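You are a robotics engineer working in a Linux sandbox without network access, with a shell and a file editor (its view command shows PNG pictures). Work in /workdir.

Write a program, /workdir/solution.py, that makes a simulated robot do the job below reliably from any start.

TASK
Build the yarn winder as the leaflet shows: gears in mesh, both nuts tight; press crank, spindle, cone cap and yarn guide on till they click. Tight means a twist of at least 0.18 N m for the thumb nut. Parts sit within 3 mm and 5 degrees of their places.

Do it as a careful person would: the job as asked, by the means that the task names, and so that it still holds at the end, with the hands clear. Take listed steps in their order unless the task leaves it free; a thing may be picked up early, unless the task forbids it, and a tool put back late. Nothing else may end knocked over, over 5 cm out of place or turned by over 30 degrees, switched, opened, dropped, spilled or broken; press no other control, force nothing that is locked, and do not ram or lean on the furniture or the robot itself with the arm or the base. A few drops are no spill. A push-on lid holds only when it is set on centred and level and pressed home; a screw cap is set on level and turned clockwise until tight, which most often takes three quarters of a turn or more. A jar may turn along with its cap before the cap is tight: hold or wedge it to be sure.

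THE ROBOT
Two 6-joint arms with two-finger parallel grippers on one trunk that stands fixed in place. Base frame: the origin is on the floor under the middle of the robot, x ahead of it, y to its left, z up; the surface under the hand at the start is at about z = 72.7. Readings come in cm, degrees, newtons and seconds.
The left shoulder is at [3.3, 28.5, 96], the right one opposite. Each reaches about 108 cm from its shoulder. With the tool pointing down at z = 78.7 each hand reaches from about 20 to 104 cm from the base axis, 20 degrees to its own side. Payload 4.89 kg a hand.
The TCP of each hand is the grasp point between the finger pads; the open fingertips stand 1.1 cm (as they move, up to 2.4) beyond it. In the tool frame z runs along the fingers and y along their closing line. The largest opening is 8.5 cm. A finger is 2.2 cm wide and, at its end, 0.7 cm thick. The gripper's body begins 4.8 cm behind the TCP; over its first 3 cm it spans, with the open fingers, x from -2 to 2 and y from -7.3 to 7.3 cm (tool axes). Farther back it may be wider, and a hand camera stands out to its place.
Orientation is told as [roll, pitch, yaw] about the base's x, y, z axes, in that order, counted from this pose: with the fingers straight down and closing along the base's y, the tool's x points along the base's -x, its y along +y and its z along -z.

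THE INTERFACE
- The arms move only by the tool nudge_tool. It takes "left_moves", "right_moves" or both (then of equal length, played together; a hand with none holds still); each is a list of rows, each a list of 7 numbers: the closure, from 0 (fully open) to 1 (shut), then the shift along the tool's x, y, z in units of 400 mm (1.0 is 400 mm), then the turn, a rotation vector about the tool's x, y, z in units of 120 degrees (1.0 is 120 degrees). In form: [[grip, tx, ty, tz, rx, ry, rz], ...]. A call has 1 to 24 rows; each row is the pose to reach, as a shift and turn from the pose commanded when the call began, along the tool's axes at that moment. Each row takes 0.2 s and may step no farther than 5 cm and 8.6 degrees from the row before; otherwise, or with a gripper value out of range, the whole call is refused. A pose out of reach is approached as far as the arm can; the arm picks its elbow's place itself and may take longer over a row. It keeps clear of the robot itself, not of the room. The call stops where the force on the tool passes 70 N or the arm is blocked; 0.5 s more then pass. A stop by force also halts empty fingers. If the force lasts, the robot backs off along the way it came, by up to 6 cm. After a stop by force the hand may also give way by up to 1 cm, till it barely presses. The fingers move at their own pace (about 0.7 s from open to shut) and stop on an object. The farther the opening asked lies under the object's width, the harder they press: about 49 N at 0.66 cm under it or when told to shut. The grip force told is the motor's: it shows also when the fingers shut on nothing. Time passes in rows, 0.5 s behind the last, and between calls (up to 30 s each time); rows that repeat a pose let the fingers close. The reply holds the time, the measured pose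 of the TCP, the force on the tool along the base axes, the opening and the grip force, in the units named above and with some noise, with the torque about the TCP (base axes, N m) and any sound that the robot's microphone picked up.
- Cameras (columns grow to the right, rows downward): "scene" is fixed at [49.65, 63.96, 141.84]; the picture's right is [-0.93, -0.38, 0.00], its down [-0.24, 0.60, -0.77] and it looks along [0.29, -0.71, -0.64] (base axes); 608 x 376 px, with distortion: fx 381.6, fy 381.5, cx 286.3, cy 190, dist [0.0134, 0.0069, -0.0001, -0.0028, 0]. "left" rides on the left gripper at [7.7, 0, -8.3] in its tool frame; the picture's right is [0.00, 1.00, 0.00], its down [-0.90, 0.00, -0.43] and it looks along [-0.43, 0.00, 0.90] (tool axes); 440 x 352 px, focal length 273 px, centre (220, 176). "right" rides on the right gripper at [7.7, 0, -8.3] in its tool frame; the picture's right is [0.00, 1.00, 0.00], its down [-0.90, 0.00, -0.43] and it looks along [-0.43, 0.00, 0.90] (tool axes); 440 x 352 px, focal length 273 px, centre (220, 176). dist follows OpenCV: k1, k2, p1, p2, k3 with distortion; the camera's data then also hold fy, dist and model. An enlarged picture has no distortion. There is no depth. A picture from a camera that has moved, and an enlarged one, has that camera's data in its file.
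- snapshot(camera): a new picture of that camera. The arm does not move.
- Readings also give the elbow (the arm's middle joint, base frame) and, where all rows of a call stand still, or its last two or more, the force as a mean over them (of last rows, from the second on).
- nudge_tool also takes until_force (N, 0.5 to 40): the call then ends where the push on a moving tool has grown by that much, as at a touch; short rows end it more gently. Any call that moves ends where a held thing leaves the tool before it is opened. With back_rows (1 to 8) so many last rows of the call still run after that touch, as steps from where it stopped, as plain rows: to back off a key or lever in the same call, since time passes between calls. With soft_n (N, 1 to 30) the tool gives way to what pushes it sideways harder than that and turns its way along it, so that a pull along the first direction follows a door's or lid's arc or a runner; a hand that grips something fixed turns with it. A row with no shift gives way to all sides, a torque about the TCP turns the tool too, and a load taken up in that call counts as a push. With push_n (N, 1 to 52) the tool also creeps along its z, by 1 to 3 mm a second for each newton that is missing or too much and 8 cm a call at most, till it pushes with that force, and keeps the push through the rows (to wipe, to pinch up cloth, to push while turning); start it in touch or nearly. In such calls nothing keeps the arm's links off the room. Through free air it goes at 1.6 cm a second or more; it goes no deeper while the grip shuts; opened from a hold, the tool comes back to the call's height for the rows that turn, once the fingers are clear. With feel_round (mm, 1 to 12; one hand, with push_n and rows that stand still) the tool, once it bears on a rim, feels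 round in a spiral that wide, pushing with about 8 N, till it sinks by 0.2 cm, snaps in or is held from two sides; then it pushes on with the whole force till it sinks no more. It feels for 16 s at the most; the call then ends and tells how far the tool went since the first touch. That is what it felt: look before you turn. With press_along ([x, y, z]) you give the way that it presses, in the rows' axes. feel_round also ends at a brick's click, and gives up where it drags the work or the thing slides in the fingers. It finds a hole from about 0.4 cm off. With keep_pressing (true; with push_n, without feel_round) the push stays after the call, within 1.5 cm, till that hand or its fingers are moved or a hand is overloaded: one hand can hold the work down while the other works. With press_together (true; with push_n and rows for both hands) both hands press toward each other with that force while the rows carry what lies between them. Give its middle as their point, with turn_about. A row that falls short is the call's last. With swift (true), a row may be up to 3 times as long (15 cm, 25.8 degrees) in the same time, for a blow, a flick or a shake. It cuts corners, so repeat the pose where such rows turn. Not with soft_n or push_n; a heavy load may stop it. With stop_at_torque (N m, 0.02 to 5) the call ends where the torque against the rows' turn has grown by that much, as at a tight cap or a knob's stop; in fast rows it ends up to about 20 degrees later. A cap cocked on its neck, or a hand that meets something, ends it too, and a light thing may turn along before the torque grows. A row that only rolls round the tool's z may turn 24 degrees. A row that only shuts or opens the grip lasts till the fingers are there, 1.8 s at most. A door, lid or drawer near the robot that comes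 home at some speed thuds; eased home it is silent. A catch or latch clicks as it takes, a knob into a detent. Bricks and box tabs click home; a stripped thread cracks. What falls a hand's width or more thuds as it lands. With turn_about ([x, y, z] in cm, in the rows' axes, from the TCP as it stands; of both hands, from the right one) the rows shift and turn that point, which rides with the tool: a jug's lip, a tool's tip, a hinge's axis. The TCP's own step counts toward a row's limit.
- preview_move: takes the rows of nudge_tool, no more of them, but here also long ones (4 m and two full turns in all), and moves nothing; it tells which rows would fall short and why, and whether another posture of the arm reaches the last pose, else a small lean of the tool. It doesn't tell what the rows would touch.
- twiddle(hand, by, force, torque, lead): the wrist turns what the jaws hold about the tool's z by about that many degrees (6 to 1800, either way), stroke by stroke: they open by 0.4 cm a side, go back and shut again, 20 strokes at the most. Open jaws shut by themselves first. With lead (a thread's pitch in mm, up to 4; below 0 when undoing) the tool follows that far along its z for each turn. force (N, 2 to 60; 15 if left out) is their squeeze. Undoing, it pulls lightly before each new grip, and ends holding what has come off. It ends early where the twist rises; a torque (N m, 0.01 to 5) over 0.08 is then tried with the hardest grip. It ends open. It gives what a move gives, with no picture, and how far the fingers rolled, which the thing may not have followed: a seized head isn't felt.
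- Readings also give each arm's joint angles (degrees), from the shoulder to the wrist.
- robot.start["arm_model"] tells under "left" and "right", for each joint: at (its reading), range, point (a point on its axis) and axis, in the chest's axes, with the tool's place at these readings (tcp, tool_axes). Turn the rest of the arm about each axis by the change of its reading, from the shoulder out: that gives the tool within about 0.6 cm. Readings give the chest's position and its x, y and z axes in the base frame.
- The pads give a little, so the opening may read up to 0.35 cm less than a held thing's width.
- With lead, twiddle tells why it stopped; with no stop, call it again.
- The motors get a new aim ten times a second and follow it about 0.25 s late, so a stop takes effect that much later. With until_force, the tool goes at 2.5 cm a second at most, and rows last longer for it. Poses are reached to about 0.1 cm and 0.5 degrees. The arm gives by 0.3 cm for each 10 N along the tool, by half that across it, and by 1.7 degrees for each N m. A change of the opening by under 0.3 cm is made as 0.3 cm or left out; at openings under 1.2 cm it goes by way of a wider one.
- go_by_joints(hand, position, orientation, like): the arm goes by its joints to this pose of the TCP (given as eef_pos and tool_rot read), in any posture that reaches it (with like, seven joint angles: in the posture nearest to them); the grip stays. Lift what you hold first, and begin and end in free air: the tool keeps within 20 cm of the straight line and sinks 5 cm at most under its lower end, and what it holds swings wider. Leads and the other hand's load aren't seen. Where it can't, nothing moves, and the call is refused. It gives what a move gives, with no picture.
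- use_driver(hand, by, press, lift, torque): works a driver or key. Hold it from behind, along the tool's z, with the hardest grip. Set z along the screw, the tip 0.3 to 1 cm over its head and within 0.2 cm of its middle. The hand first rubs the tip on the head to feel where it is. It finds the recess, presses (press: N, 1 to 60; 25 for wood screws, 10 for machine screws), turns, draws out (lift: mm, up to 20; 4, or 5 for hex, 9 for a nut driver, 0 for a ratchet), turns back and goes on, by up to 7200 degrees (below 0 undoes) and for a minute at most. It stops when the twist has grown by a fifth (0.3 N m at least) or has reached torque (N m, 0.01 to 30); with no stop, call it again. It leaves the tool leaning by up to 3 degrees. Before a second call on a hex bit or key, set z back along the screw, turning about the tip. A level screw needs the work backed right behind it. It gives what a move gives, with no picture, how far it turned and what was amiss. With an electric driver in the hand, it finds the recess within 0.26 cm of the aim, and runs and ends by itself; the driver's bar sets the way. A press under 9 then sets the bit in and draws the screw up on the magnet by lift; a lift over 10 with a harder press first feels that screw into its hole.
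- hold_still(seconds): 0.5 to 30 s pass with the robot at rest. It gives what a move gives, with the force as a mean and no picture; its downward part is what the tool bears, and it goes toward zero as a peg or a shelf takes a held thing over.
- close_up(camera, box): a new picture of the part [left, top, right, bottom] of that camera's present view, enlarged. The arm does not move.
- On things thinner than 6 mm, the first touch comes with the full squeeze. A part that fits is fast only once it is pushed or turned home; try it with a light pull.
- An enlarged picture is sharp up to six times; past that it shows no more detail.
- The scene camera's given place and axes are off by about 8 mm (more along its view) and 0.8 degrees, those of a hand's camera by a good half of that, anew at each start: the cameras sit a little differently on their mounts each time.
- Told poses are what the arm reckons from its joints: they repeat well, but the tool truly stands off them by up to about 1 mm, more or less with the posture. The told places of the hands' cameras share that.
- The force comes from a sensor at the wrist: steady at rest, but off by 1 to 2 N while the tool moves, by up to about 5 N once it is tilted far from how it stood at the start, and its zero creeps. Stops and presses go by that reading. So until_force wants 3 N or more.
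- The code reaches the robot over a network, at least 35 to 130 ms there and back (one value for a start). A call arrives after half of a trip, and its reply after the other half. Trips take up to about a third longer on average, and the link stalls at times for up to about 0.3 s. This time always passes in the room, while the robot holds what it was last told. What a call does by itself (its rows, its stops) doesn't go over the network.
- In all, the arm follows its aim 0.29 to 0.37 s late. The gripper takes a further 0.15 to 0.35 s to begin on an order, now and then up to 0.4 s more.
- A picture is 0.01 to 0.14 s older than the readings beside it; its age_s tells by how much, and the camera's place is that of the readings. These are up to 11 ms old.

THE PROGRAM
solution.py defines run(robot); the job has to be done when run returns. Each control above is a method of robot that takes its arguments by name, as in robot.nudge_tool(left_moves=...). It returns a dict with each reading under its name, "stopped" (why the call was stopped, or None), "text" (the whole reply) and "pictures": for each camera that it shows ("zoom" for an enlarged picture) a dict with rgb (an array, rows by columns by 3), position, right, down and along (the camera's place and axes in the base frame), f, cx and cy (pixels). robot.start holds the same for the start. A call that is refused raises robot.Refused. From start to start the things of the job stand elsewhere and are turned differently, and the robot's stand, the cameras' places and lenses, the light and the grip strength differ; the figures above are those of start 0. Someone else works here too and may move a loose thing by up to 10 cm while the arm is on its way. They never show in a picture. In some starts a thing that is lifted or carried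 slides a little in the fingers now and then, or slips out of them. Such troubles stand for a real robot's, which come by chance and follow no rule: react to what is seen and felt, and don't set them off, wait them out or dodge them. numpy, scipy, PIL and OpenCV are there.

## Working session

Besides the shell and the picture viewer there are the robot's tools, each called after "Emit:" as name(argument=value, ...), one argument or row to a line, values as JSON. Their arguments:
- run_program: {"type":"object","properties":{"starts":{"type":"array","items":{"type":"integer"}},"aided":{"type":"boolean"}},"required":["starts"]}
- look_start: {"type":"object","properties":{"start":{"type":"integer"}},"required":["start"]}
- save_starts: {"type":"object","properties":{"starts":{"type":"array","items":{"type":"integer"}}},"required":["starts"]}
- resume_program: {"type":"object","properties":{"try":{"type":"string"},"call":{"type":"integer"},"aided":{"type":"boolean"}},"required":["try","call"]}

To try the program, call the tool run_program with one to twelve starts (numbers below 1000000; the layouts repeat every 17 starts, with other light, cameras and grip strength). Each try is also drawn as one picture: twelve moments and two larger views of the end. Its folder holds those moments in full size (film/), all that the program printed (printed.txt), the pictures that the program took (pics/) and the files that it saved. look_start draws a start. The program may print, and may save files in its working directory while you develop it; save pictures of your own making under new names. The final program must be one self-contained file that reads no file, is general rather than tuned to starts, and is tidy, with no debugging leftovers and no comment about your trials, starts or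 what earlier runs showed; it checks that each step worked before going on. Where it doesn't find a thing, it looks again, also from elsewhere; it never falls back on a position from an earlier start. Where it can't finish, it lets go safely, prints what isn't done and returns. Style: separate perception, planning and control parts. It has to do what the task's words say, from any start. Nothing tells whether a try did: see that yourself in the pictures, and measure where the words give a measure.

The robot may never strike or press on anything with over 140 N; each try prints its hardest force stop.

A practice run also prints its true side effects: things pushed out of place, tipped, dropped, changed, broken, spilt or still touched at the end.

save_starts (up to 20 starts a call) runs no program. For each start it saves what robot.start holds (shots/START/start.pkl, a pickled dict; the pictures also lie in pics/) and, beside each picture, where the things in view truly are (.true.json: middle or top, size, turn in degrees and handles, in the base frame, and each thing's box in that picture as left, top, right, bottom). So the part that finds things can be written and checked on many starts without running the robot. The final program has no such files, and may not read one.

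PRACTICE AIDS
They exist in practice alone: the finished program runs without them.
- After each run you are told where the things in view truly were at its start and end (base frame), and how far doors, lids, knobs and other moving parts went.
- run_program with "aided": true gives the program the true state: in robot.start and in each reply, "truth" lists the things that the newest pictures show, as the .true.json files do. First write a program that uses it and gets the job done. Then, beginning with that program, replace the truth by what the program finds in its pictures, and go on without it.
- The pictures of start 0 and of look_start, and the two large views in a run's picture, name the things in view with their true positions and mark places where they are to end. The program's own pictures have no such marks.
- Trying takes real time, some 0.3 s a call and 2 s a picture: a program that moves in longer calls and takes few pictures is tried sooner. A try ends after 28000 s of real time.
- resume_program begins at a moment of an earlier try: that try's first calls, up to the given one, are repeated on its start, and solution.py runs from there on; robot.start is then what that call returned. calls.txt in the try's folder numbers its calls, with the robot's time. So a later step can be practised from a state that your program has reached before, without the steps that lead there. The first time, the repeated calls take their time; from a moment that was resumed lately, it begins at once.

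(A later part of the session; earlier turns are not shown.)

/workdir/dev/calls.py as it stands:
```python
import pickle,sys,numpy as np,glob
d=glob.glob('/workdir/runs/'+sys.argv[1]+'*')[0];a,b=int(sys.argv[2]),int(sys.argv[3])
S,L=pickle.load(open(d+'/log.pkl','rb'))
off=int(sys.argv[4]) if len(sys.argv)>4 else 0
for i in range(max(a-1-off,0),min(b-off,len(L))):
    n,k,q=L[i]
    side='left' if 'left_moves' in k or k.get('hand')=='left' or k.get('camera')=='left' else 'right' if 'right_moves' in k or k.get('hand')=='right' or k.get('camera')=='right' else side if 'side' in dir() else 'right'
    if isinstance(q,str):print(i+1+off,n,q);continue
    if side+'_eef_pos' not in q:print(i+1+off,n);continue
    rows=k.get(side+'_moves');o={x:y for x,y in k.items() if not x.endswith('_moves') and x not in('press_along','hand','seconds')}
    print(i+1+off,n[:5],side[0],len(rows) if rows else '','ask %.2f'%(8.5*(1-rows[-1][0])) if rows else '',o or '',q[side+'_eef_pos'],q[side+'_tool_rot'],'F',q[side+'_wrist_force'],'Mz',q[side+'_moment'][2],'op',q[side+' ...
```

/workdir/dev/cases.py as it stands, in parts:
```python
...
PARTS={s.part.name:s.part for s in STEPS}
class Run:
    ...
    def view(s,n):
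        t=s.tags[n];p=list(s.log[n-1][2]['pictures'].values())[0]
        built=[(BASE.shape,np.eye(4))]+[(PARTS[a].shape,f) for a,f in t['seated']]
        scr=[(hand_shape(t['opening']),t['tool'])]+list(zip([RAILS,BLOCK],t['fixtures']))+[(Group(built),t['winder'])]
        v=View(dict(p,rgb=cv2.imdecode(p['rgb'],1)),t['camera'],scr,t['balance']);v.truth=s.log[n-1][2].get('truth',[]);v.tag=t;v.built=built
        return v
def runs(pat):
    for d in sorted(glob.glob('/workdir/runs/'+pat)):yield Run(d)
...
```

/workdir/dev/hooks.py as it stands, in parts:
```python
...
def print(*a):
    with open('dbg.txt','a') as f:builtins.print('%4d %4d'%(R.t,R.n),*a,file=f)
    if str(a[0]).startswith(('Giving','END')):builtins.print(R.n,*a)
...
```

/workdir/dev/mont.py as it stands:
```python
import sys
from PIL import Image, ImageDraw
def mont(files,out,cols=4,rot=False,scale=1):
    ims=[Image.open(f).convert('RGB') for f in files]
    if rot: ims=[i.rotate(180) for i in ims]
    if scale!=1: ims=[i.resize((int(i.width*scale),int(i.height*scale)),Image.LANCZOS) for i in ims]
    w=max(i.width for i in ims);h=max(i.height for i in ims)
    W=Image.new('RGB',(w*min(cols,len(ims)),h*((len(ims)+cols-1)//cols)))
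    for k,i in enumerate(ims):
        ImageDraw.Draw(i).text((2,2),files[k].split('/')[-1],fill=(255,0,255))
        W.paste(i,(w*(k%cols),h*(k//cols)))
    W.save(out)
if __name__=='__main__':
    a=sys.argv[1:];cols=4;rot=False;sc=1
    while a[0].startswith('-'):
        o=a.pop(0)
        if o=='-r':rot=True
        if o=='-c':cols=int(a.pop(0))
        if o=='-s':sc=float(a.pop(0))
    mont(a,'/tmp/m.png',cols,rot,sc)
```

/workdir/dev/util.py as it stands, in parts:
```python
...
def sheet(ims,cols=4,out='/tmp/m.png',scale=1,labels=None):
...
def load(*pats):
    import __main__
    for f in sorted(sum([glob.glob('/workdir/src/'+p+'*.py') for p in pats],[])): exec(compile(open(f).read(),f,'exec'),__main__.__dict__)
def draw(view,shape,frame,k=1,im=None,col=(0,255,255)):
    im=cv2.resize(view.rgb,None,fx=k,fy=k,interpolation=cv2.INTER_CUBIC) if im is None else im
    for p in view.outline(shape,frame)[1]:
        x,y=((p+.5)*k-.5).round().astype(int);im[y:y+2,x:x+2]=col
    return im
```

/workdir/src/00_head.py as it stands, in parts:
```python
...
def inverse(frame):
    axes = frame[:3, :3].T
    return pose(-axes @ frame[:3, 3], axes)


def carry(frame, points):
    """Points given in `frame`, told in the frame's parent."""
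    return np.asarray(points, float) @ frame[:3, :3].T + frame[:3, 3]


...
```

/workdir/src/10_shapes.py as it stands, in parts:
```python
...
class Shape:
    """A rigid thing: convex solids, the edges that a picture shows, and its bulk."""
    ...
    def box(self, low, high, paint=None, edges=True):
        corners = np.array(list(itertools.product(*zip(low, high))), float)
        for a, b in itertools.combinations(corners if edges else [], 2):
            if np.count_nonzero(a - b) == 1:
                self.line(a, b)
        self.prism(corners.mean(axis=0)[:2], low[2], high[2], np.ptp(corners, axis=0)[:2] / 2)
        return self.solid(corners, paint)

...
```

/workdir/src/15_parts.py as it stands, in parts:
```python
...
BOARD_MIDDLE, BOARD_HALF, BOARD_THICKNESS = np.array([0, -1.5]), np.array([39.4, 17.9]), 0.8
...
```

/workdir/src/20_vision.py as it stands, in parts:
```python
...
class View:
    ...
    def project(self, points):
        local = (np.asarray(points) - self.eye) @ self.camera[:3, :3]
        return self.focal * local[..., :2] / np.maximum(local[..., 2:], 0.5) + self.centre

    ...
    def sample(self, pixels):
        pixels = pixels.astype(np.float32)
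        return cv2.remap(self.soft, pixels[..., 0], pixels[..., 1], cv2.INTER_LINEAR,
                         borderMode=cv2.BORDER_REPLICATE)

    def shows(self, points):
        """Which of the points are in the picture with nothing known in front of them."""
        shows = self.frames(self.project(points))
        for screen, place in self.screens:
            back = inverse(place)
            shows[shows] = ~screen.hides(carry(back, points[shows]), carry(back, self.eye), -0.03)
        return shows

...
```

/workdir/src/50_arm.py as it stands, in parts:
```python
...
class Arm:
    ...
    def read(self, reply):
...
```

```bash
cd /workdir && grep -n "STEP\|Trying\|Giving" runs/017_start1/dbg.txt | head -50; sed -n '/STEP spacer/,$p' runs/017_start1/dbg.txt | head -40; cat dev/cases.py dev/plantest.py
```

```text
40: 191  179 STEP large gear
49: 228  203 STEP idler gear
54: 252  216 Trying again, as the idler gear can't be put there as it is held.
64: 302  246 STEP small gear
73: 343  271 STEP spacer sleeve
76: 361  279 Trying again, as the fingers have met something.
79: 378  289 Trying again, as the fingers have met something.
82: 396  299 Trying again, as the fingers have met something.
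109: 538  392 Giving up, as the spacer sleeve would not go on.
 343  271 STEP spacer sleeve
 343  271   plan spacer sleeve left lean 26 w 1.8+1.2 stage [ -0. -12.  -0.] tilt 0
 355  278   examine spacer sleeve 0.61 at [-32.09  18.99   0.08] tilt 86.6 | err [-0.04 -0.06  0.15] truetilt 90
 361  279 Trying again, as the fingers have met something.
 364  281   plan spacer sleeve left lean 26 w 1.8+1.2 stage [ -0. -12.  -0.] tilt 0
 372  288   examine spacer sleeve 0.55 at [-32.07  18.97   0.08] tilt 86.6 | err [-0.06 -0.07  0.15] truetilt 90
 378  289 Trying again, as the fingers have met something.
 381  291   plan spacer sleeve left lean 26 w 1.8+1.2 stage [ -0. -12.  -0.] tilt 0
 391  298   examine spacer sleeve 0.53 at [-32.08  19.     0.07] tilt 86.8 | err [-0.03 -0.06  0.14] truetilt 90
 396  299 Trying again, as the fingers have met something.
 399  301   plan spacer sleeve left lean 3 w 1.8+1.2 stage [-18. -13.   1.] tilt 90
 410  308   examine spacer sleeve 0.62 at [-32.09  19.06   0.  ] tilt 88.0 | err [ 0.02 -0.06  0.05] truetilt 90
 410  308   plan spacer sleeve left lean 2 w 1.8+1.2 stage [-18. -13.   1.] tilt 90
 420  315   examine spacer sleeve 0.65 at [-32.1   19.01   0.16] tilt 89.5 | err [-0.02 -0.06  0.19] truetilt 90
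 420  315   plan spacer sleeve left lean 0 w 1.8+1.2 stage [-18. -13.   1.] tilt 90
 431  322   examine spacer sleeve 0.66 at [-32.08  19.02   0.15] tilt 89.8 | err [-0.01 -0.08  0.17] truetilt 90
 431  322   plan spacer sleeve left lean 0 w 1.8+1.2 stage [-18. -13.   1.] tilt 90
 442  329   examine spacer sleeve 0.66 at [-32.1   19.02   0.12] tilt 89.8 | err [-0.01 -0.05  0.14] truetilt 90
 442  329   plan spacer sleeve left lean 0 w 1.8+1.2 stage [-18. -13.   1.] tilt 90
 452  336   examine spacer sleeve 0.57 at [-32.1   18.99   0.24] tilt 89.7 | err [-0.04 -0.06  0.26] truetilt 90
 452  336   plan spacer sleeve left lean 0 w 1.8+1.2 stage [-18. -13.   1.] tilt 90
 463  343   examine spacer sleeve 0.67 at [-32.1   19.01   0.1 ] tilt 89.9 | err [-0.02 -0.06  0.12] truetilt 90
 463  343   plan spacer sleeve left lean 0 w 1.8+1.2 stage [-18. -13.   1.] tilt 90
 473  350   examine spacer sleeve 0.65 at [-32.1   19.02   0.11] tilt 89.7 | err [-0.02 -0.06  0.13] truetilt 90
 473  350   plan spacer sleeve left lean 0 w 1.8+1.2 stage [-18. -13.   1.] tilt 90
 484  357   examine spacer sleeve 0.65 at [-32.1   19.02   0.16] tilt 89.8 | err [-0.02 -0.06  0.18] truetilt 90
 484  357   plan spacer sleeve left lean 0 w 1.8+1.2 stage [-18. -13.   1.] tilt 90
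 495  364   examine spacer sleeve 0.67 at [-32.08  19.04   0.12] tilt 89.9 | err [ 0.01 -0.07  0.13] truetilt 90
 495  364   plan spacer sleeve left lean 0 w 1.8+1.2 stage [-18. -13.   1.] tilt 90
 506  371   examine spacer sleeve 0.68 at [-32.08  19.02   0.12] tilt 89.9 | err [-0.01 -0.08  0.14] truetilt 90
 506  371   plan spacer sleeve left lean 0 w 1.8+1.2 stage [-18. -13.   1.] tilt 90
 517  378   examine spacer sleeve 0.64 at [-32.08  19.02   0.16] tilt 89.6 | err [-0.01 -0.07  0.19] truetilt 90
 517  378   plan spacer sleeve left lean 0 w 1.8+1.2 stage [-18. -13.   1.] tilt 90
 527  385   examine spacer sleeve 0.67 at [-32.09  19.05   0.09] tilt 89.9 | err [ 0.02 -0.07  0.11] truetilt 90
 527  385   plan spacer sleeve left lean 0 w 1.8+1.2 stage [-18. -13.   1.] tilt 90
 538  392   examine spacer sleeve 0.66 at [-32.08  19.03   0.11] tilt 89.9 | err [-0.   -0.08  0.13] truetilt 90
 538  392 Giving up, as the spacer sleeve would not go on.
 538  392 The spacer sleeve is not on.
 538  392 The spacer sleeve is not on.
 538  392 The bridge plate is not on.
exec(open('/workdir/dev/util.py').read());load('0','1','2','3','4')
PARTS={s.part.name:s.part for s in STEPS}
class Run:
    def __init__(s,d):
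        s.d=d;s.start,s.log=pickle.load(open(d+'/log.pkl','rb'));s.tags,s.cases=pickle.load(open(d+'/cases.pkl','rb'))
    def view(s,n):
        t=s.tags[n];p=list(s.log[n-1][2]['pictures'].values())[0]
        built=[(BASE.shape,np.eye(4))]+[(PARTS[a].shape,f) for a,f in t['seated']]
        scr=[(hand_shape(t['opening']),t['tool'])]+list(zip([RAILS,BLOCK],t['fixtures']))+[(Group(built),t['winder'])]
        v=View(dict(p,rgb=cv2.imdecode(p['rgb'],1)),t['camera'],scr,t['balance']);v.truth=s.log[n-1][2].get('truth',[]);v.tag=t;v.built=built
        return v
def runs(pat):
    for d in sorted(glob.glob('/workdir/runs/'+pat)):yield Run(d)
def truth_of(v,part,F):
    m=carry(F,part.middle);ts=[t for t in v.truth if t['name']=={'spindle':'cone spindle'}.get(part.name,part.name) and 'centre' in t]
    return min(ts,key=lambda t:length(m-t['centre'])) if ts else None
exec(open('dev/util.py').read());load('0','1','2','3','4');exec(open('dev/logs.py').read())
import lay
RES=pickle.load(open('/tmp/res0.pkl','rb'))+pickle.load(open('/tmp/res4.pkl','rb'))
def frame_of(part,t,floor):
    """approximate pose from the truth record"""
    tilt,yaw=t['tilt'],t['yaw']
    if part is CRANK: R=turn(Z,yaw)@swing(CRANK.rests[int(yaw*7)%2],Z)
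    else: R=turn(Z,yaw)@turn(X,tilt)
    F=pose(np.array(t['centre'])-R@part.middle,R)
    F[2,3]+=max(0,floor-carry(F,part.shape.corners)[:,2].min())
    return F
def scene_of(s):
    T=[t for t in lay.truth(s) if 'size' in t];tb=[t for t in T if t['name']=='bridge plate'][0]
    B=pose([*tb['centre'][:2],tb['foot_top_z'][0]],turn(Z,tb['yaw']))@pose([0,-11.5,-1.2]);sc=Scene(B)
    for t in T:
        p=NAMES.get(t['name'])
        if p is GUIDE:
            F=B@pose([33,11,.4]);sc.loose.append(Thing(GUIDE,F,1));sc.fixtures.append((Shape().box([-2.5,-2.5,-.4],[2.5,2.5,1.2]),F))
        elif p is PLATE:
            F=B@pose([0,11.5,1.2]);sc.loose.append(Thing(p,F,1));sc.fixtures.append((RAILS,F))
        elif p and t['tilt']>5 and (rs:=[r for r in RES if int(r['run'])%17==s and r['name']==t['name'] and r['err']<1.5 and abs(r['tilt']-t['tilt'])<10]):
            F=B@max(rs,key=lambda r:r['score'])['rel'];sc.loose.append(Thing(p,shifted(F,t['centre']-carry(F,p.middle)),1))
        elif p:sc.loose.append(Thing(p,frame_of(p,t,B[2,3]-.8*(off_board(carry(inverse(B),t['centre']))>-3)),1))
    return sc
def lean(T):return angle_between(T[:3,2],-Z)
Load=namedtuple('Load','part inside width play')
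def sim(sc,steps=STEPS):
    for st in steps:
        th=min([t for t in sc.loose if t.part is st.part],key=lambda t:length(t.middle-carry(sc.winder,[st.x,0,0])),default=None);out=[];t0=time.time()
        if th is None:print('  (no %s in truth)'%st.part.name);sc.seated.append((st.part,pose([st.x,0,st.height])));continue
        at=carry(inverse(sc.board),th.middle);tl=angle_between(th.frame[:3,2],Z);odd=False
        try:
            for k in range(5):
                m=plan_move(sc,th,st);T=th.frame@m.tool;ld=Load(st.part,inverse(m.tool),m.width,m.play);sc.loose.remove(th)
                plan_peek(sc,m.side,T@pose(-HOVER*Z))
                goals=seats(sc,st) if m.stage is None else [spun(m.stage,a) for a in range(0,360,10 if st.part.round else 360)]
                F=plan_put(sc,m.side,T,ld,[(g,0) for g in goals],st.travel+2.1 if m.stage is None else 3);P=F@m.tool
                way=plan_way(sc,m.side,shifted(T,2.5*Z),shifted(P,((st.travel if m.stage is None else 0)+1.5)*Z),m.width,ld)
                out.append('%s %d>%d tip%.2f%s h%d'%(m.side[0],lean(T),lean(P),carry(m.tool,[0,0,fingertip(m.width)])[2],' skew%d x%.1f'%(np.degrees(np.arcsin(m.tool[2,1])),m.contact[0]) if st.part is PLATE else '',max(w[2,3] for w in way)-sc.board[2,3]))
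                odd|=lean(T)>16 and st.part not in(GUIDE,)
                if m.stage is None:break
                th=Thing(st.part,F,1);sc.loose.append(th)
        except Trouble as e:
            out.append('FAIL '+str(e));odd=True
            if th in sc.loose:sc.loose.remove(th)
        if VERB or (len(out)>2 or 'FAIL' in out[-1] or (odd and st.part not in(CRANK,SPINDLE))):print('  %-13s'%st.part.name,at[:2].round(),'%d'%tl,' | '.join(out),'%.0fs'%(time.time()-t0),flush=True)
        sc.seated.append((st.part,pose([st.x,0,st.height])))
if __name__=='__main__':
    VERB=len(sys.argv)==2
    for s in map(int,sys.argv[1:]):
        sc=scene_of(s);print(s,sc.board[:3,3]);sim(sc)
```

```bash
cd /workdir && cat src/00_head.py; ls runs/017_start1 | grep -v "^o_"
```

```text
"""Builds the yarn winder with two arms.

Lengths are in cm and angles in degrees. A pose is a 4 x 4 matrix. The "winder
frame" lies on the board under the middle of the winder's base: x runs from the
crank's end to the yarn guide's end, y away from the robot and z up.
"""
import copy
import itertools
from collections import namedtuple
from contextlib import suppress
from functools import cached_property, lru_cache

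import cv2
import numpy as np
from scipy.spatial import ConvexHull
from scipy.spatial.transform import Rotation

# ---------------------------------------------------------------------------
# Geometry
# ---------------------------------------------------------------------------

X, Y, Z = np.eye(3)


class Trouble(Exception):
    """A step did not work out; it may be tried again."""


class Lost(Exception):
    """A part can't be found anywhere."""


def unit(v):
    v = np.asarray(v, float)
    return v / np.maximum(np.linalg.norm(v, axis=-1, keepdims=True), 1e-9)


def length(v):
    return float(np.linalg.norm(v))


def cross(a, b):
    return np.array([a[1] * b[2] - a[2] * b[1], a[2] * b[0] - a[0] * b[2],
                     a[0] * b[1] - a[1] * b[0]])


def angle_between(a, b):
    return float(np.degrees(np.arctan2(length(cross(a, b)), np.dot(a, b))))


def wrap(angle, period=360.0):
    return (angle + period / 2) % period - period / 2


def bearing(v):
    return float(np.degrees(np.arctan2(v[1], v[0])))


def heading(angle):
    return np.array([np.cos(np.radians(angle)), np.sin(np.radians(angle)), 0.0])


def turn(axis, angle):
    """The rotation by `angle` about `axis`."""
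    x, y, z = np.asarray(axis, float) / max(length(axis), 1e-12)
    k = np.array([[0, -z, y], [z, 0, -x], [-y, x, 0]])
    a = np.radians(angle)
    return np.eye(3) + np.sin(a) * k + (1 - np.cos(a)) * k @ k


def swing(a, b):
    """The shortest rotation that takes direction a to direction b."""
    axis = cross(a, b)
    if length(axis) < 1e-9:
        axis = cross(a, X if abs(a[0]) < 0.9 else Y)
    return turn(axis, angle_between(a, b))


def pose(place=(0, 0, 0), axes=None):
    result = np.eye(4)
    result[:3, 3] = place
    if axes is not None:
        result[:3, :3] = axes
    return result


def inverse(frame):
    axes = frame[:3, :3].T
    return pose(-axes @ frame[:3, 3], axes)


def carry(frame, points):
    """Points given in `frame`, told in the frame's parent."""
    return np.asarray(points, float) @ frame[:3, :3].T + frame[:3, 3]


def shifted(frame, shift):
    return pose(shift) @ frame


def spun(frame, angle):
    """A pose turned about its own z."""
    return frame @ pose(axes=turn(Z, angle))


def turned_about(frame, point, rotation):
    return pose(point + rotation @ (frame[:3, 3] - point), rotation @ frame[:3, :3])


def small_motion(step):
    """The pose for a shift (first three) and a rotation vector in radians."""
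    return pose(step[:3], Rotation.from_rotvec(step[3:]).as_matrix())


def motion_of(frame):
    return np.r_[frame[:3, 3], Rotation.from_matrix(frame[:3, :3]).as_rotvec()]


# ---------------------------------------------------------------------------
# The arms' build
# ---------------------------------------------------------------------------

SHOULDER = {"left": np.array([6.0, 42.0, 96.0]), "right": np.array([6.0, -42.0, 96.0])}
WRIST_SIDESTEP = {"left": -13.4, "right": 13.4}
ARM_LENGTH = 81.7
WRIST_LINK = 10.0
TOOL_LENGTH = 24.2
ROLL_LIMIT = 168.0
FULL_OPENING = 8.5
CAMERA_MOUNT = pose([7.66, 0, -8.3], turn(Y, -25.48) @ turn(Z, 90))
FOCAL, PICTURE_SIZE = 273.4, np.array([440, 352])


def wrist_link(side, place, along):
    """For TCP places and tool directions: the direction of the link that leads to the
    wrist's centre, the joint at which it begins, and the end of the forearm."""
    centre = place - TOOL_LENGTH * along
    ahead, aside, _ = np.moveaxis(centre - SHOULDER[side], -1, 0)
    sidestep = WRIST_SIDESTEP[side]
    facing = np.arctan2(aside, ahead) - np.arcsin(np.clip(sidestep / np.hypot(ahead, aside), -1, 1))
    across = np.stack([-np.sin(facing), np.cos(facing), 0 * facing], axis=-1)
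    link = unit(np.cross(along, across))
    joint = centre - WRIST_LINK * link
    return link, joint, joint - sidestep * across


def posture(side, tool):
    """The reach that is left at tool poses, and the angle of the last joint."""
    x, along = tool[..., :3, 0], tool[..., :3, 2]
    link, _, forearm = wrist_link(side, tool[..., :3, 3], along)
    stretch = np.linalg.norm(forearm - SHOULDER[side], axis=-1)
    roll = np.arctan2((np.cross(x, link) * along).sum(axis=-1), -(link * x).sum(axis=-1))
    return np.minimum(ARM_LENGTH - stretch, stretch - 22), np.degrees(roll)


def tool_poses(side, places, alongs, rolls):
    link, _, _ = wrist_link(side, places, alongs)
    rolls = np.radians(rolls)[:, None]
    x = np.cross(link, alongs) * np.sin(rolls) - link * np.cos(rolls)
    tools = np.tile(np.eye(4), (len(x), 1, 1))
    tools[:, :3] = np.stack(np.broadcast_arrays(x, np.cross(alongs, x), alongs, places), axis=-1)
    return tools


def reachable(side, tool, spare=0.6):
    reach, roll = posture(side, tool)
    return (reach > spare) & (np.abs(roll) < ROLL_LIMIT)


def downward(yaw, lean=0.0):
    """Tool axes: fingers down, camera looking toward `yaw`; a positive lean tips
    the fingers that way too, which lowers the camera."""
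    return turn(Z, yaw) @ turn(Y, -lean) @ np.diag([-1.0, 1.0, -1.0])


calls.txt
cases.pkl
dbg.txt
film
film.png
log.pkl
pics
printed.txt
solution.py
states.pkl
```

```bash
cd /workdir && python dev/mont.py -c 3 runs/017_start1/o_0278_ex*.jpg runs/017_start1/o_0308_ex*.jpg runs/017_start1/o_0322_ex*.jpg; python dev/calls.py 017_start1 277 281; grep -n "sleeve" runs/017_start1/dbg.txt | head
```

```text
277 nudge l 1 ask 2.55  [73.33, 23.75, 81.55] [0.1, -0.2, 151.7] F [-0.4, 0.2, -0.5] Mz -0.02 op 2.82 18.1   
278 nudge l 14 ask 2.55 {'stop_at_torque': 0.12} [73.32, 23.75, 81.43] [0.1, 0.0, -159.8] F [-0.5, 0.2, 0.0] Mz 0.06 op 2.82 18.9   
279 nudge l 1 ask 3.50  [73.32, 23.75, 81.44] [0.1, 0.0, -159.8] F [-0.6, 0.0, 0.1] Mz 0.03 op 3.52 0.0   
280 nudge l 14 ask 3.50  [73.32, 23.7, 81.5] [0.2, -0.3, 151.7] F [-0.3, 0.3, -0.1] Mz 0.01 op 3.52 0.1   
281 nudge l 1 ask 2.55  [73.34, 23.7, 81.52] [0.1, -0.3, 151.8] F [-0.4, 0.2, -0.2] Mz 0.01 op 2.88 18.4   
14:  87   71   examine spacer sleeve 0.56 at [-31.95  19.31  -0.16] tilt 86.7 | err [ 0.11 -0.06 -0.1 ] truetilt 90
15:  87   71   note spacer sleeve 0.56 at [-31.95  19.31  -0.16] tilt 86.7 | err [ 0.11 -0.06 -0.1 ] truetilt 90 
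21: 115   97   examine spacer sleeve 0.21 at [13.47 -5.64 -2.43] tilt 85.0 | err [-18.18 -47.46  -2.33] truetilt 90
22: 118  100   examine spacer sleeve 0.21 at [10.87 13.94 -2.77] tilt 65.3 | err [  0.07 -42.25  -2.38] truetilt 90
27: 130  112   examine spacer sleeve 0.34 at [14.78  4.76 -0.46] tilt 72.7 | err [ -8.68 -47.07  -0.17] truetilt 90
30: 153  138   examine spacer sleeve 0.57 at [-31.97  19.24   0.05] tilt 88.1 | err [ 0.04 -0.07  0.1 ] truetilt 90
31: 153  138   note spacer sleeve 0.57 at [-31.97  19.24   0.05] tilt 88.1 | err [ 0.04 -0.07  0.1 ] truetilt 90 
33: 166  152   examine spacer sleeve 0.60 at [-31.95  19.25  -0.01] tilt 86.9 | err [ 0.05 -0.07  0.05] truetilt 90
34: 166  152   note spacer sleeve 0.60 at [-31.95  19.25  -0.01] tilt 86.9 | err [ 0.05 -0.07  0.05] truetilt 90 
37: 191  179   examine spacer sleeve 0.74 at [-41.72  -7.27  -0.54] tilt 0.2 | err [ 0.04 -0.09  0.18] truetilt 0
```

View /tmp/m.png

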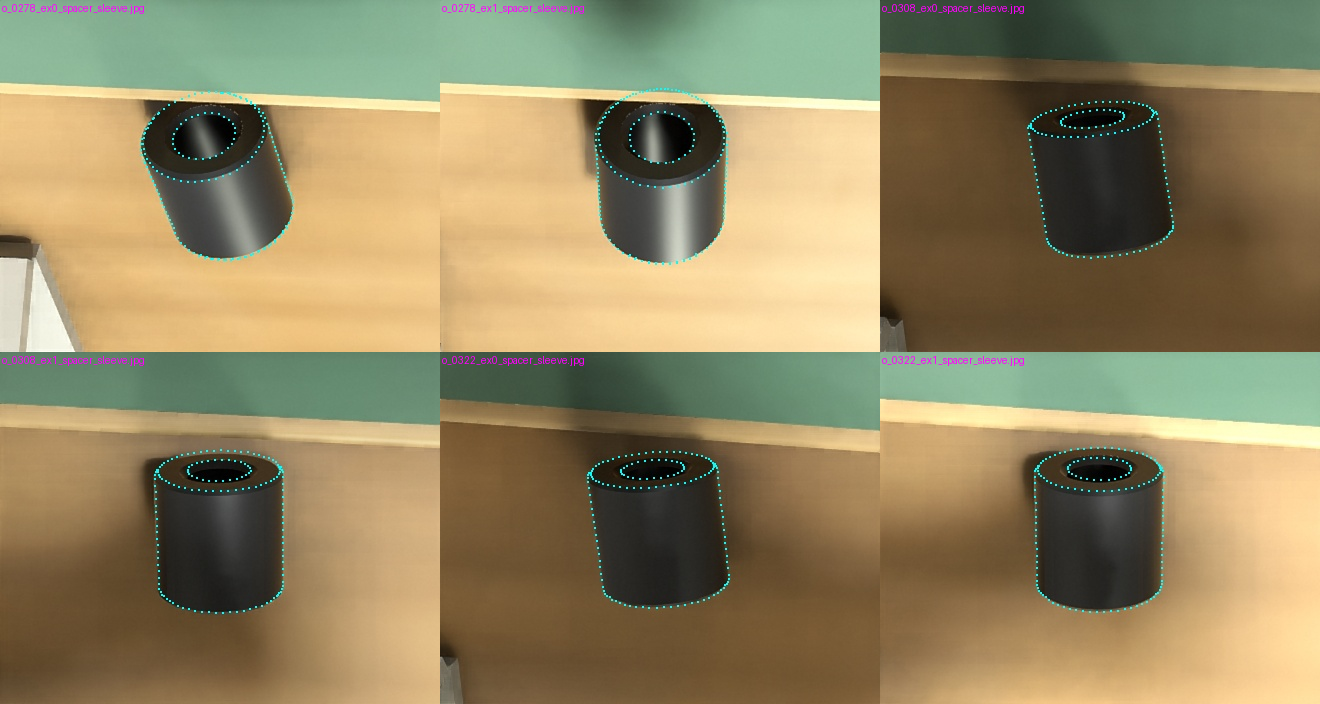

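```bash
cd /workdir && cat dev/calls.py; cat dev/util.py; sed -n 277,282p runs/017_start1/calls.txt | cut -c1-200
```

```text
import pickle,sys,numpy as np,glob
d=glob.glob('/workdir/runs/'+sys.argv[1]+'*')[0];a,b=int(sys.argv[2]),int(sys.argv[3])
S,L=pickle.load(open(d+'/log.pkl','rb'))
off=int(sys.argv[4]) if len(sys.argv)>4 else 0
for i in range(max(a-1-off,0),min(b-off,len(L))):
    n,k,q=L[i]
    side='left' if 'left_moves' in k or k.get('hand')=='left' or k.get('camera')=='left' else 'right' if 'right_moves' in k or k.get('hand')=='right' or k.get('camera')=='right' else side if 'side' in dir() else 'right'
    if isinstance(q,str):print(i+1+off,n,q);continue
    if side+'_eef_pos' not in q:print(i+1+off,n);continue
    rows=k.get(side+'_moves');o={x:y for x,y in k.items() if not x.endswith('_moves') and x not in('press_along','hand','seconds')}
    print(i+1+off,n[:5],side[0],len(rows) if rows else '','ask %.2f'%(8.5*(1-rows[-1][0])) if rows else '',o or '',q[side+'_eef_pos'],q[side+'_tool_rot'],'F',q[side+'_wrist_force'],'Mz',q[side+'_moment'][2],'op',q[side+'_opening'],q[side+'_grasp_force'],(q.get('stopped') or '')[28:90],q.get('heard') or '',[v for x,v in q.items() if 'since' in x or 'rolled' in x] or '')
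import pickle,numpy as np,cv2,sys,glob,time
sys.path.insert(0,"/workdir")
import os
os.system("rm -f /tmp/m.png")
np.set_printoptions(suppress=True,linewidth=170,precision=3)
def sheet(ims,cols=4,out='/tmp/m.png',scale=1,labels=None):
    ims=[cv2.resize(np.ascontiguousarray(i),None,fx=scale,fy=scale,interpolation=cv2.INTER_AREA if scale<1 else cv2.INTER_LINEAR) for i in ims]
    ims=[np.dstack([i]*3) if i.ndim==2 else i for i in ims]
    h=max(i.shape[0] for i in ims);w=max(i.shape[1] for i in ims)
    W=np.zeros((h*((len(ims)+cols-1)//cols),w*min(cols,len(ims)),3),np.uint8)
    for k,i in enumerate(ims):
        i=i.astype(np.uint8).copy()
        if labels is not None:cv2.putText(i,str(labels[k]),(2,12),0,.45,(255,0,255),1)
        W[h*(k//cols):h*(k//cols)+i.shape[0],w*(k%cols):w*(k%cols)+i.shape[1]]=i
    cv2.imwrite(out,W[...,::-1])
def load(*pats):
    import __main__
    for f in sorted(sum([glob.glob('/workdir/src/'+p+'*.py') for p in pats],[])): exec(compile(open(f).read(),f,'exec'),__main__.__dict__)
def draw(view,shape,frame,k=1,im=None,col=(0,255,255)):
    im=cv2.resize(view.rgb,None,fx=k,fy=k,interpolation=cv2.INTER_CUBIC) if im is None else im
    for p in view.outline(shape,frame)[1]:
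        x,y=((p+.5)*k-.5).round().astype(int);im[y:y+2,x:x+2]=col
    return im
277 355.6 s hold_still
278 355.6 s close_up
279 361.0 s nudge_tool
280 363.2 s nudge_tool
281 364.2 s hold_still
282 367.6 s nudge_tool
```

View /workdir/runs/017_start1/film.png

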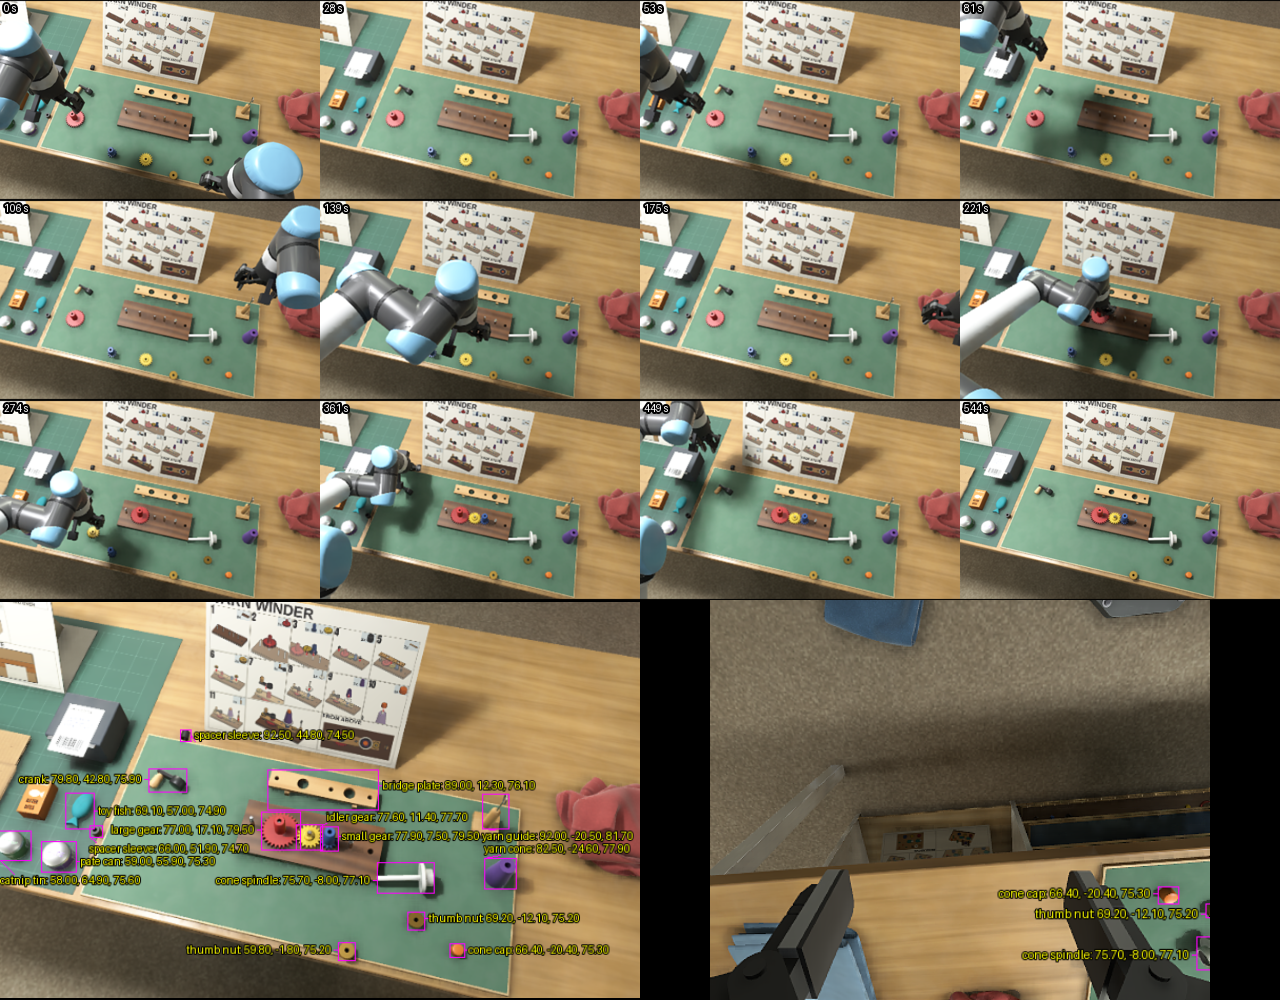

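```bash
cd /workdir && sed -i "s|d=glob.glob('/workdir/runs/'+sys.argv\[1\]+'\*')\[0\]|d=sorted(glob.glob('/workdir/runs/'+sys.argv[1]+'*'))[0]|" dev/calls.py && python dev/calls.py 017_start1 276 300 | cut -c1-220
```

```text
276 nudge l 4 ask 3.00  [87.52, 43.91, 83.61] [0.1, -26.9, 8.8] F [-0.5, 0.5, 0.2] Mz -0.05 op 3.0 0.0   
277 hold_ l    [87.52, 43.93, 83.63] [0.1, -26.9, 8.9] F [-0.6, 0.7, 0.3] Mz -0.06 op 3.0 0.1   
278 close_up
279 nudge l 19 ask 3.00 {'until_force': 6} [90.84, 44.46, 77.17] [0.0, -26.5, 8.5] F [-0.4, 1.2, -0.1] Mz -0.11 op 3.0 0.1 ): the force on the tool changed by as much as was asked; the   
280 nudge l 7 ask 3.00  [87.31, 43.97, 84.31] [0.0, -26.5, 8.5] F [-0.5, 1.0, -1.1] Mz -0.09 op 3.0 0.0   
281 hold_ l    [87.32, 43.97, 84.31] [0.0, -26.5, 8.5] F [-0.3, 0.9, -0.8] Mz -0.09 op 3.0 0.0   
282 nudge l 1 ask 3.00  [87.32, 43.97, 84.31] [0.0, -26.5, 8.5] F [-0.7, 0.9, -1.0] Mz -0.09 op 3.0 0.1   
283 nudge l 4 ask 3.00  [85.12, 50.73, 86.29] [0.0, -26.5, 8.5] F [-0.2, 0.3, -0.8] Mz -0.05 op 3.0 0.1   
284 hold_ l    [85.13, 50.7, 86.28] [0.0, -26.5, 8.5] F [-0.2, 0.3, -1.0] Mz -0.04 op 3.0 0.1   
285 close_up
286 nudge l 4 ask 3.00  [87.64, 43.99, 83.69] [0.1, -26.5, 8.5] F [-0.6, 1.4, -0.4] Mz -0.13 op 3.0 0.2   
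287 hold_ l    [87.65, 44.02, 83.68] [0.0, -26.5, 8.5] F [-0.4, 1.5, -0.1] Mz -0.13 op 3.0 0.0   
288 close_up
289 nudge l 20 ask 3.00 {'until_force': 6} [90.84, 44.49, 77.15] [0.0, -26.5, 8.5] F [0.0, 1.2, 0.2] Mz -0.07 op 3.0 0.0 ): the force on the tool changed by as much as was asked; the   
290 nudge l 7 ask 3.00  [87.19, 44.0, 84.28] [0.0, -26.6, 8.5] F [-0.2, 0.6, -1.0] Mz -0.08 op 3.0 0.1   
291 hold_ l    [87.21, 44.0, 84.25] [0.0, -26.5, 8.5] F [-0.3, 0.5, -1.3] Mz -0.08 op 3.0 0.0   
292 nudge l 1 ask 3.00  [87.22, 44.0, 84.26] [0.0, -26.5, 8.5] F [0.2, 0.5, -1.1] Mz -0.07 op 3.0 0.2   
293 nudge l 4 ask 3.00  [85.16, 50.75, 86.31] [0.0, -27.0, 8.4] F [-0.2, 0.0, -1.2] Mz -0.03 op 3.0 0.1   
294 hold_ l    [85.16, 50.75, 86.31] [0.0, -27.0, 8.4] F [-0.5, 1.1, -0.6] Mz -0.1 op 3.0 0.1   
295 close_up
296 nudge l 4 ask 3.00  [87.61, 43.99, 83.65] [-0.1, -26.6, 8.0] F [-1.3, 1.3, -0.4] Mz -0.12 op 3.0 0.1   
297 hold_ l    [87.61, 44.01, 83.64] [-0.1, -26.6, 8.0] F [-1.4, 1.5, -0.4] Mz -0.13 op 3.0 0.0   
298 close_up
299 nudge l 20 ask 3.00 {'until_force': 6} [90.76, 44.48, 77.17] [0.0, -26.5, 8.5] F [0.0, 0.6, 1.5] Mz -0.06 op 3.0 0.1 ): the force on the tool changed by as much as was asked; the   
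300 nudge l 7 ask 3.00  [87.19, 43.98, 84.25] [-0.1, -26.5, 8.5] F [0.1, 0.8, -1.5] Mz -0.09 op 3.0 0.1   
```

```bash
cd /workdir && cat > /tmp/a.py <<'E'
exec(open('/workdir/dev/cases.py').read())
r=Run('/workdir/runs/017_start1')
st=pickle.load(open(r.d+'/states.pkl','rb'));s=st[271];B=s['board'];print(B,s['winder'])
print([ (t['name'],t.get('centre'),t.get('size'),t.get('yaw')) for t in r.start['truth'] if 'sleeve' in t['name'] or 'base' in t['name'] or t['name'] not in PARTS])
bd=Shape().box([*BOARD_MIDDLE - BOARD_HALF, -.8], [*BOARD_MIDDLE + BOARD_HALF, 0])
ims=[]
for n in (275,278,305,308):
    v=r.view(n);ims.append(draw(v,bd,B))
sheet(ims,2)
for c in r.cases:
    if c[0]=='examine' and c[3][-1] in(278,308):print(inverse(B)@c[-1])
E
python /tmp/a.py
```

```text
[[ 0.105  0.994 -0.    77.646]
 [-0.994  0.105  0.    11.078]
 [ 0.    -0.     1.    74.519]
 [ 0.     0.     0.     1.   ]] [[ 0.098  0.995  0.    77.588]
 [-0.995  0.098  0.    11.081]
 [ 0.    -0.     1.    74.525]
 [ 0.     0.     0.     1.   ]]
[('spacer sleeve', [92.5, 44.8, 74.5], [1.8, 1.7, 1.8], 99.0), ('spacer sleeve', [66.0, 51.9, 74.7], [1.8, 1.7, 1.8], 167.0), ('cone spindle', [77.0, -7.8, 77.3], [5.6, 5.6, 10.2], 111.0), ('pate can', [59.0, 55.9, 75.3], [5.3, 5.2, 3.0], -84.0), ('toy fish', [69.1, 57.0, 74.9], [7.4, 3.4, 2.2], 1.0), ('winder base', [77.6, 11.1, 77.8], [27.6, 11.0, 6.6], -84.0)]
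[[  0.09   -0.995   0.045 -31.963]
 [  0.064  -0.039  -0.997  19.16 ]
 [  0.994   0.093   0.06    0.081]
 [  0.      0.      0.      1.   ]]
[[  0.073  -0.996   0.057 -31.968]
 [  0.04   -0.055  -0.998  19.225]
 [  0.997   0.075   0.036   0.007]
 [  0.      0.      0.      1.   ]]
```

View /tmp/m.png

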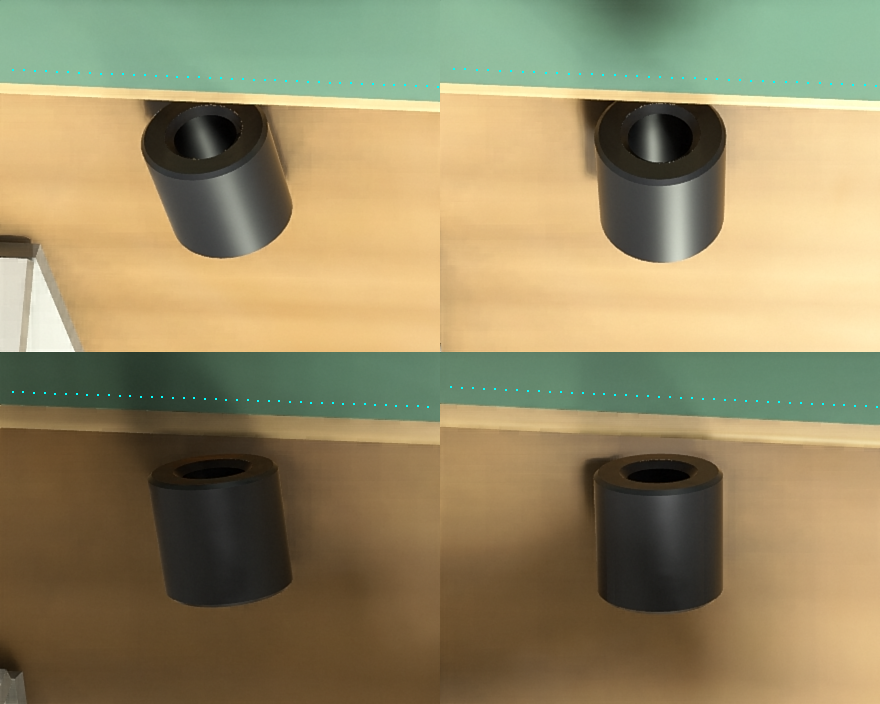

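```bash
cd /workdir && cat > /tmp/a.py <<'E'
exec(open('/workdir/dev/cases.py').read())
for r in runs('017_*'):
    st=pickle.load(open(r.d+'/states.pkl','rb'));n0=min(st);B=st[n0]['board']
    res={k:[] for k in ('-x','+x','-y','+y')}
    for n in sorted(r.tags):
        if n>n0 or n<22 or r.log[n-1][0]!='snapshot':continue
        v=r.view(n)
        for k in res:
            ax=0 if k[1]=='x' else 1;sg=1 if k[0]=='+' else -1
            for t in np.arange(-36,37,2.) if ax else np.arange(-17,15,2.):
                d=np.arange(-2,2,.05);P=np.zeros((len(d),3));P[:,1-ax]=t;P[:,ax]=BOARD_MIDDLE[ax]+sg*(BOARD_HALF[ax]+d)
                W=carry(B,P)
                if not v.shows(W).all():continue
                c=v.sample(v.project(W)[None])[0];g=(c[:,1]-c[:,0])/(c.sum(1)+9)
                a,b=g[:10].mean(),g[-10:].mean()
                if a-b>.08:res[k].append((t,P[np.argmax(g<(a+b)/2),ax]))
    print(r.d[-8:],*['%s %.2f sl %.2f n%d |'%(k,np.median(np.array(x)[:,1]),np.degrees(np.polyfit(*np.array(x).T,1)[0]),len(x)) if len(x)>3 else k+' none' for k,x in res.items()])
E
python /tmp/a.py
```

```text
7_start1 -x -39.58 sl 0.21 n54 | +x 39.60 sl -0.04 n36 | -y -19.65 sl 0.08 n62 | +y 16.60 sl -0.10 n130 |
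_start11 -x -39.60 sl -0.20 n20 | +x 39.60 sl -0.97 n23 | -y -19.70 sl 0.32 n33 | +y 16.55 sl 0.41 n57 |
_start13 -x -39.65 sl -0.13 n35 | +x 39.65 sl -0.07 n39 | -y -19.65 sl -0.05 n64 | +y 16.70 sl -0.19 n136 |
_start14 -x -39.62 sl -0.26 n16 | +x 39.65 sl -1.05 n22 | -y -19.65 sl 0.11 n35 | +y 16.70 sl 0.04 n59 |
_start15 -x -39.55 sl -0.04 n15 | +x 39.70 sl -0.01 n28 | -y -19.60 sl 0.17 n29 | +y 16.60 sl 0.24 n51 |
_start16 -x -39.58 sl -0.17 n18 | +x 39.65 sl -0.19 n27 | -y -19.65 sl 0.12 n36 | +y 16.70 sl 0.11 n62 |
7_start2 -x -39.65 sl -0.43 n25 | +x 39.65 sl -0.11 n24 | -y -19.65 sl 0.09 n61 | +y 16.80 sl 0.27 n123 |
7_start3 -x -39.45 sl 0.10 n40 | +x 39.65 sl -0.07 n94 | -y -19.67 sl 0.23 n86 | +y 16.45 sl 0.22 n227 |
7_start4 -x -39.50 sl 0.22 n14 | +x 39.65 sl 0.61 n27 | -y -19.60 sl -0.08 n34 | +y 16.80 sl -0.13 n53 |
7_start6 -x -39.65 sl -0.23 n43 | +x 39.60 sl -0.09 n25 | -y -19.60 sl 0.11 n67 | +y 16.65 sl -0.18 n113 |
7_start8 -x -39.70 sl -0.04 n15 | +x 39.70 sl 0.04 n25 | -y -19.65 sl -0.10 n58 | +y 16.70 sl -0.42 n96 |
7_start9 -x -39.65 sl -0.10 n26 | +x 39.60 sl -0.07 n25 | -y -19.65 sl 0.11 n35 | +y 16.70 sl -0.01 n52 |
```

```bash
cd /workdir && grep -n "cap" runs/017_start3/dbg.txt | head -40; grep -n "surveyed" runs/017_start3/dbg.txt | head -40; grep -n "base" runs/017_start3/dbg.txt | head -3
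```

```text
11:  70   55   examine cone cap 0.25 at [-55.17  -0.28  -0.7 ] tilt 120.1 | err [-13.92  97.43  -1.06] truetilt 180
19: 110   95   examine cone cap 0.41 at [43.85 -4.31  0.95] tilt 174.2 | err [-0.03 -0.05  0.2 ] truetilt 180
24: 122  106   examine cone cap 0.49 at [43.95 -4.21 -0.41] tilt 8.4 | err [-0.08 -0.03  0.42] truetilt 180
28: 153  143   examine cone cap 0.28 at [-48.88   8.36   4.8 ] tilt 91.4 | err [-4.59 94.28  4.82] truetilt 180
30: 170  158   examine cone cap 0.36 at [43.9  -4.18  0.56] tilt 165.6 | err [ 0.23 -0.07 -0.17] truetilt 180
33: 194  184   examine cone cap 0.46 at [43.7  -4.46  0.79] tilt 173.1 | err [-0.22  0.04  0.04] truetilt 180
35: 211  199   examine cone cap 0.15 at [-49.68   4.26   0.8 ] tilt 93.0 | err [-7.84 93.68  0.8 ] truetilt 180
39: 245  235   examine cone cap 0.13 at [-51.33  10.98  -1.12] tilt 88.3 | err [-2.15 95.59 -1.05] truetilt 180
40: 249  238   examine cone cap 0.04 at [-51.15   6.57   1.17] tilt 77.3 | err [-5.85 95.58  1.39] truetilt 180
42: 266  253   examine cone cap 0.47 at [43.77 -4.33  0.99] tilt 172.3 | err [-0.06 -0.01  0.24] truetilt 180
44: 278  267   examine cone cap 0.46 at [43.81 -4.3   0.88] tilt 171.3 | err [ 0.   -0.03  0.13] truetilt 180
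205:1268  807 STEP cone cap
207:1287  823   examine cone cap 0.28 at [-54.24  -0.71   1.14] tilt 121.8 | err [-14.6   96.39   0.6 ] truetilt 180
209:1304  833   examine cone cap 0.44 at [43.82 -4.23  1.1 ] tilt 174.4 | err [-0.05 -0.02  0.22] truetilt 180
211:1315  842   examine cone cap 0.48 at [43.95 -4.08 -0.42] tilt 8.3 | err [-0.05 -0.03  0.28] truetilt 180
216:1357  889   examine cone cap 0.38 at [43.91 -4.11  0.83] tilt 166.5 | err [ 0.2  -0.07 -0.03] truetilt 180
218:1373  904   examine cone cap 0.45 at [-0.69  2.5   3.98] tilt 112.7 | err [-2.44 44.88  3.56] truetilt 180
219:1376  907   examine cone cap 0.00 at [5.82 5.82 1.3 ] tilt 110.2 | err [ 2.04 38.98  0.92] truetilt 180
221:1388  921   examine cone cap 0.44 at [43.8  -4.37 -0.64] tilt 0.0 | err [-0.26  0.03  0.07] truetilt 180
223:1405  936   examine cone cap 0.18 at [-49.63   4.69   1.08] tilt 93.9 | err [-7.82 93.67  0.9 ] truetilt 180
227:1439  968   examine cone cap 0.28 at [-52.91  -0.53   0.25] tilt 58.3 | err [-14.5   96.45   0.54] truetilt 180
228:1443  971   examine cone cap 0.05 at [-51.1    7.02   1.29] tilt 80.6 | err [-5.8  95.54  1.3 ] truetilt 180
230:1461  986   examine cone cap 0.41 at [43.84 -4.31 -0.52] tilt 15.4 | err [ 0.01 -0.06  0.16] truetilt 180
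232:1473 1000   examine cone cap 0.41 at [43.82 -4.38 -0.32] tilt 13.9 | err [-0.07 -0.01  0.37] truetilt 180
234:1473 1000 Giving up, as the cone cap is nowhere in sight.
235:1473 1000 The cone cap is not on.
13:  75   58  surveyed [-29. -12.] 9 3 pics 34
16:  80   74  surveyed [-29.   6.] 6 3 pics 48
20: 110   95  surveyed [29.  6.] 4 3 pics 62
25: 122  106  surveyed [ 29. -12.] 3 3 pics 69
26: 132  118  surveyed [  0. -14.] 1 8 pics 78
27: 138  129  surveyed [-0.  8.] 1 8 pics 87
29: 153  143  surveyed [-42.  -2.] 1 8 pics 97
31: 170  158  surveyed [42. -2.] 1 8 pics 107
32: 179  170  surveyed [-18.  -3.] 1 8 pics 116
34: 194  184  surveyed [18. -3.] 1 8 pics 126
36: 211  199  surveyed [-36.  16.] 1 8 pics 136
37: 221  209  surveyed [36. 16.] 1 8 pics 143
38: 231  221  surveyed [-29. -12.] 1 8 pics 152
41: 249  238  surveyed [-29.   6.] 1 8 pics 163
43: 266  253  surveyed [29.  6.] 1 8 pics 173
45: 278  267  surveyed [ 29. -12.] 1 8 pics 183
64: 368  320  surveyed [-38.   5.] 1 4 pics 198
66: 374  325  surveyed [-29.   6.] 1 3 pics 201
83: 444  364  surveyed [-20.  14.] 1 4 pics 211
108: 551  424  surveyed [-14.  -4.] 1 4 pics 225
206:1276  814  surveyed [-29. -12.] 1 3 pics 283
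208:1287  823  surveyed [-29.   6.] 1 3 pics 288
210:1304  833  surveyed [29.  6.] 1 3 pics 293
212:1315  842  surveyed [ 29. -12.] 1 3 pics 298
213:1325  854  surveyed [  0. -14.] 1 8 pics 307
214:1332  865  surveyed [-0.  8.] 1 8 pics 316
215:1340  876  surveyed [-42.  -2.] 1 8 pics 325
217:1357  889  surveyed [42. -2.] 1 8 pics 333
220:1376  907  surveyed [-18.  -3.] 1 8 pics 344
222:1388  921  surveyed [18. -3.] 1 8 pics 354
224:1405  936  surveyed [-36.  16.] 1 8 pics 364
225:1415  942  surveyed [36. 16.] 1 8 pics 367
226:1424  954  surveyed [-29. -12.] 1 8 pics 376
229:1443  971  surveyed [-29.   6.] 1 8 pics 387
231:1461  986  surveyed [29.  6.] 1 8 pics 397
233:1473 1000  surveyed [ 29. -12.] 1 8 pics 407
3:  26   19   base [78.79 23.2  74.74] -79.56 0.83 [([78.8, 23.2, 78.1], -80.0)]
```

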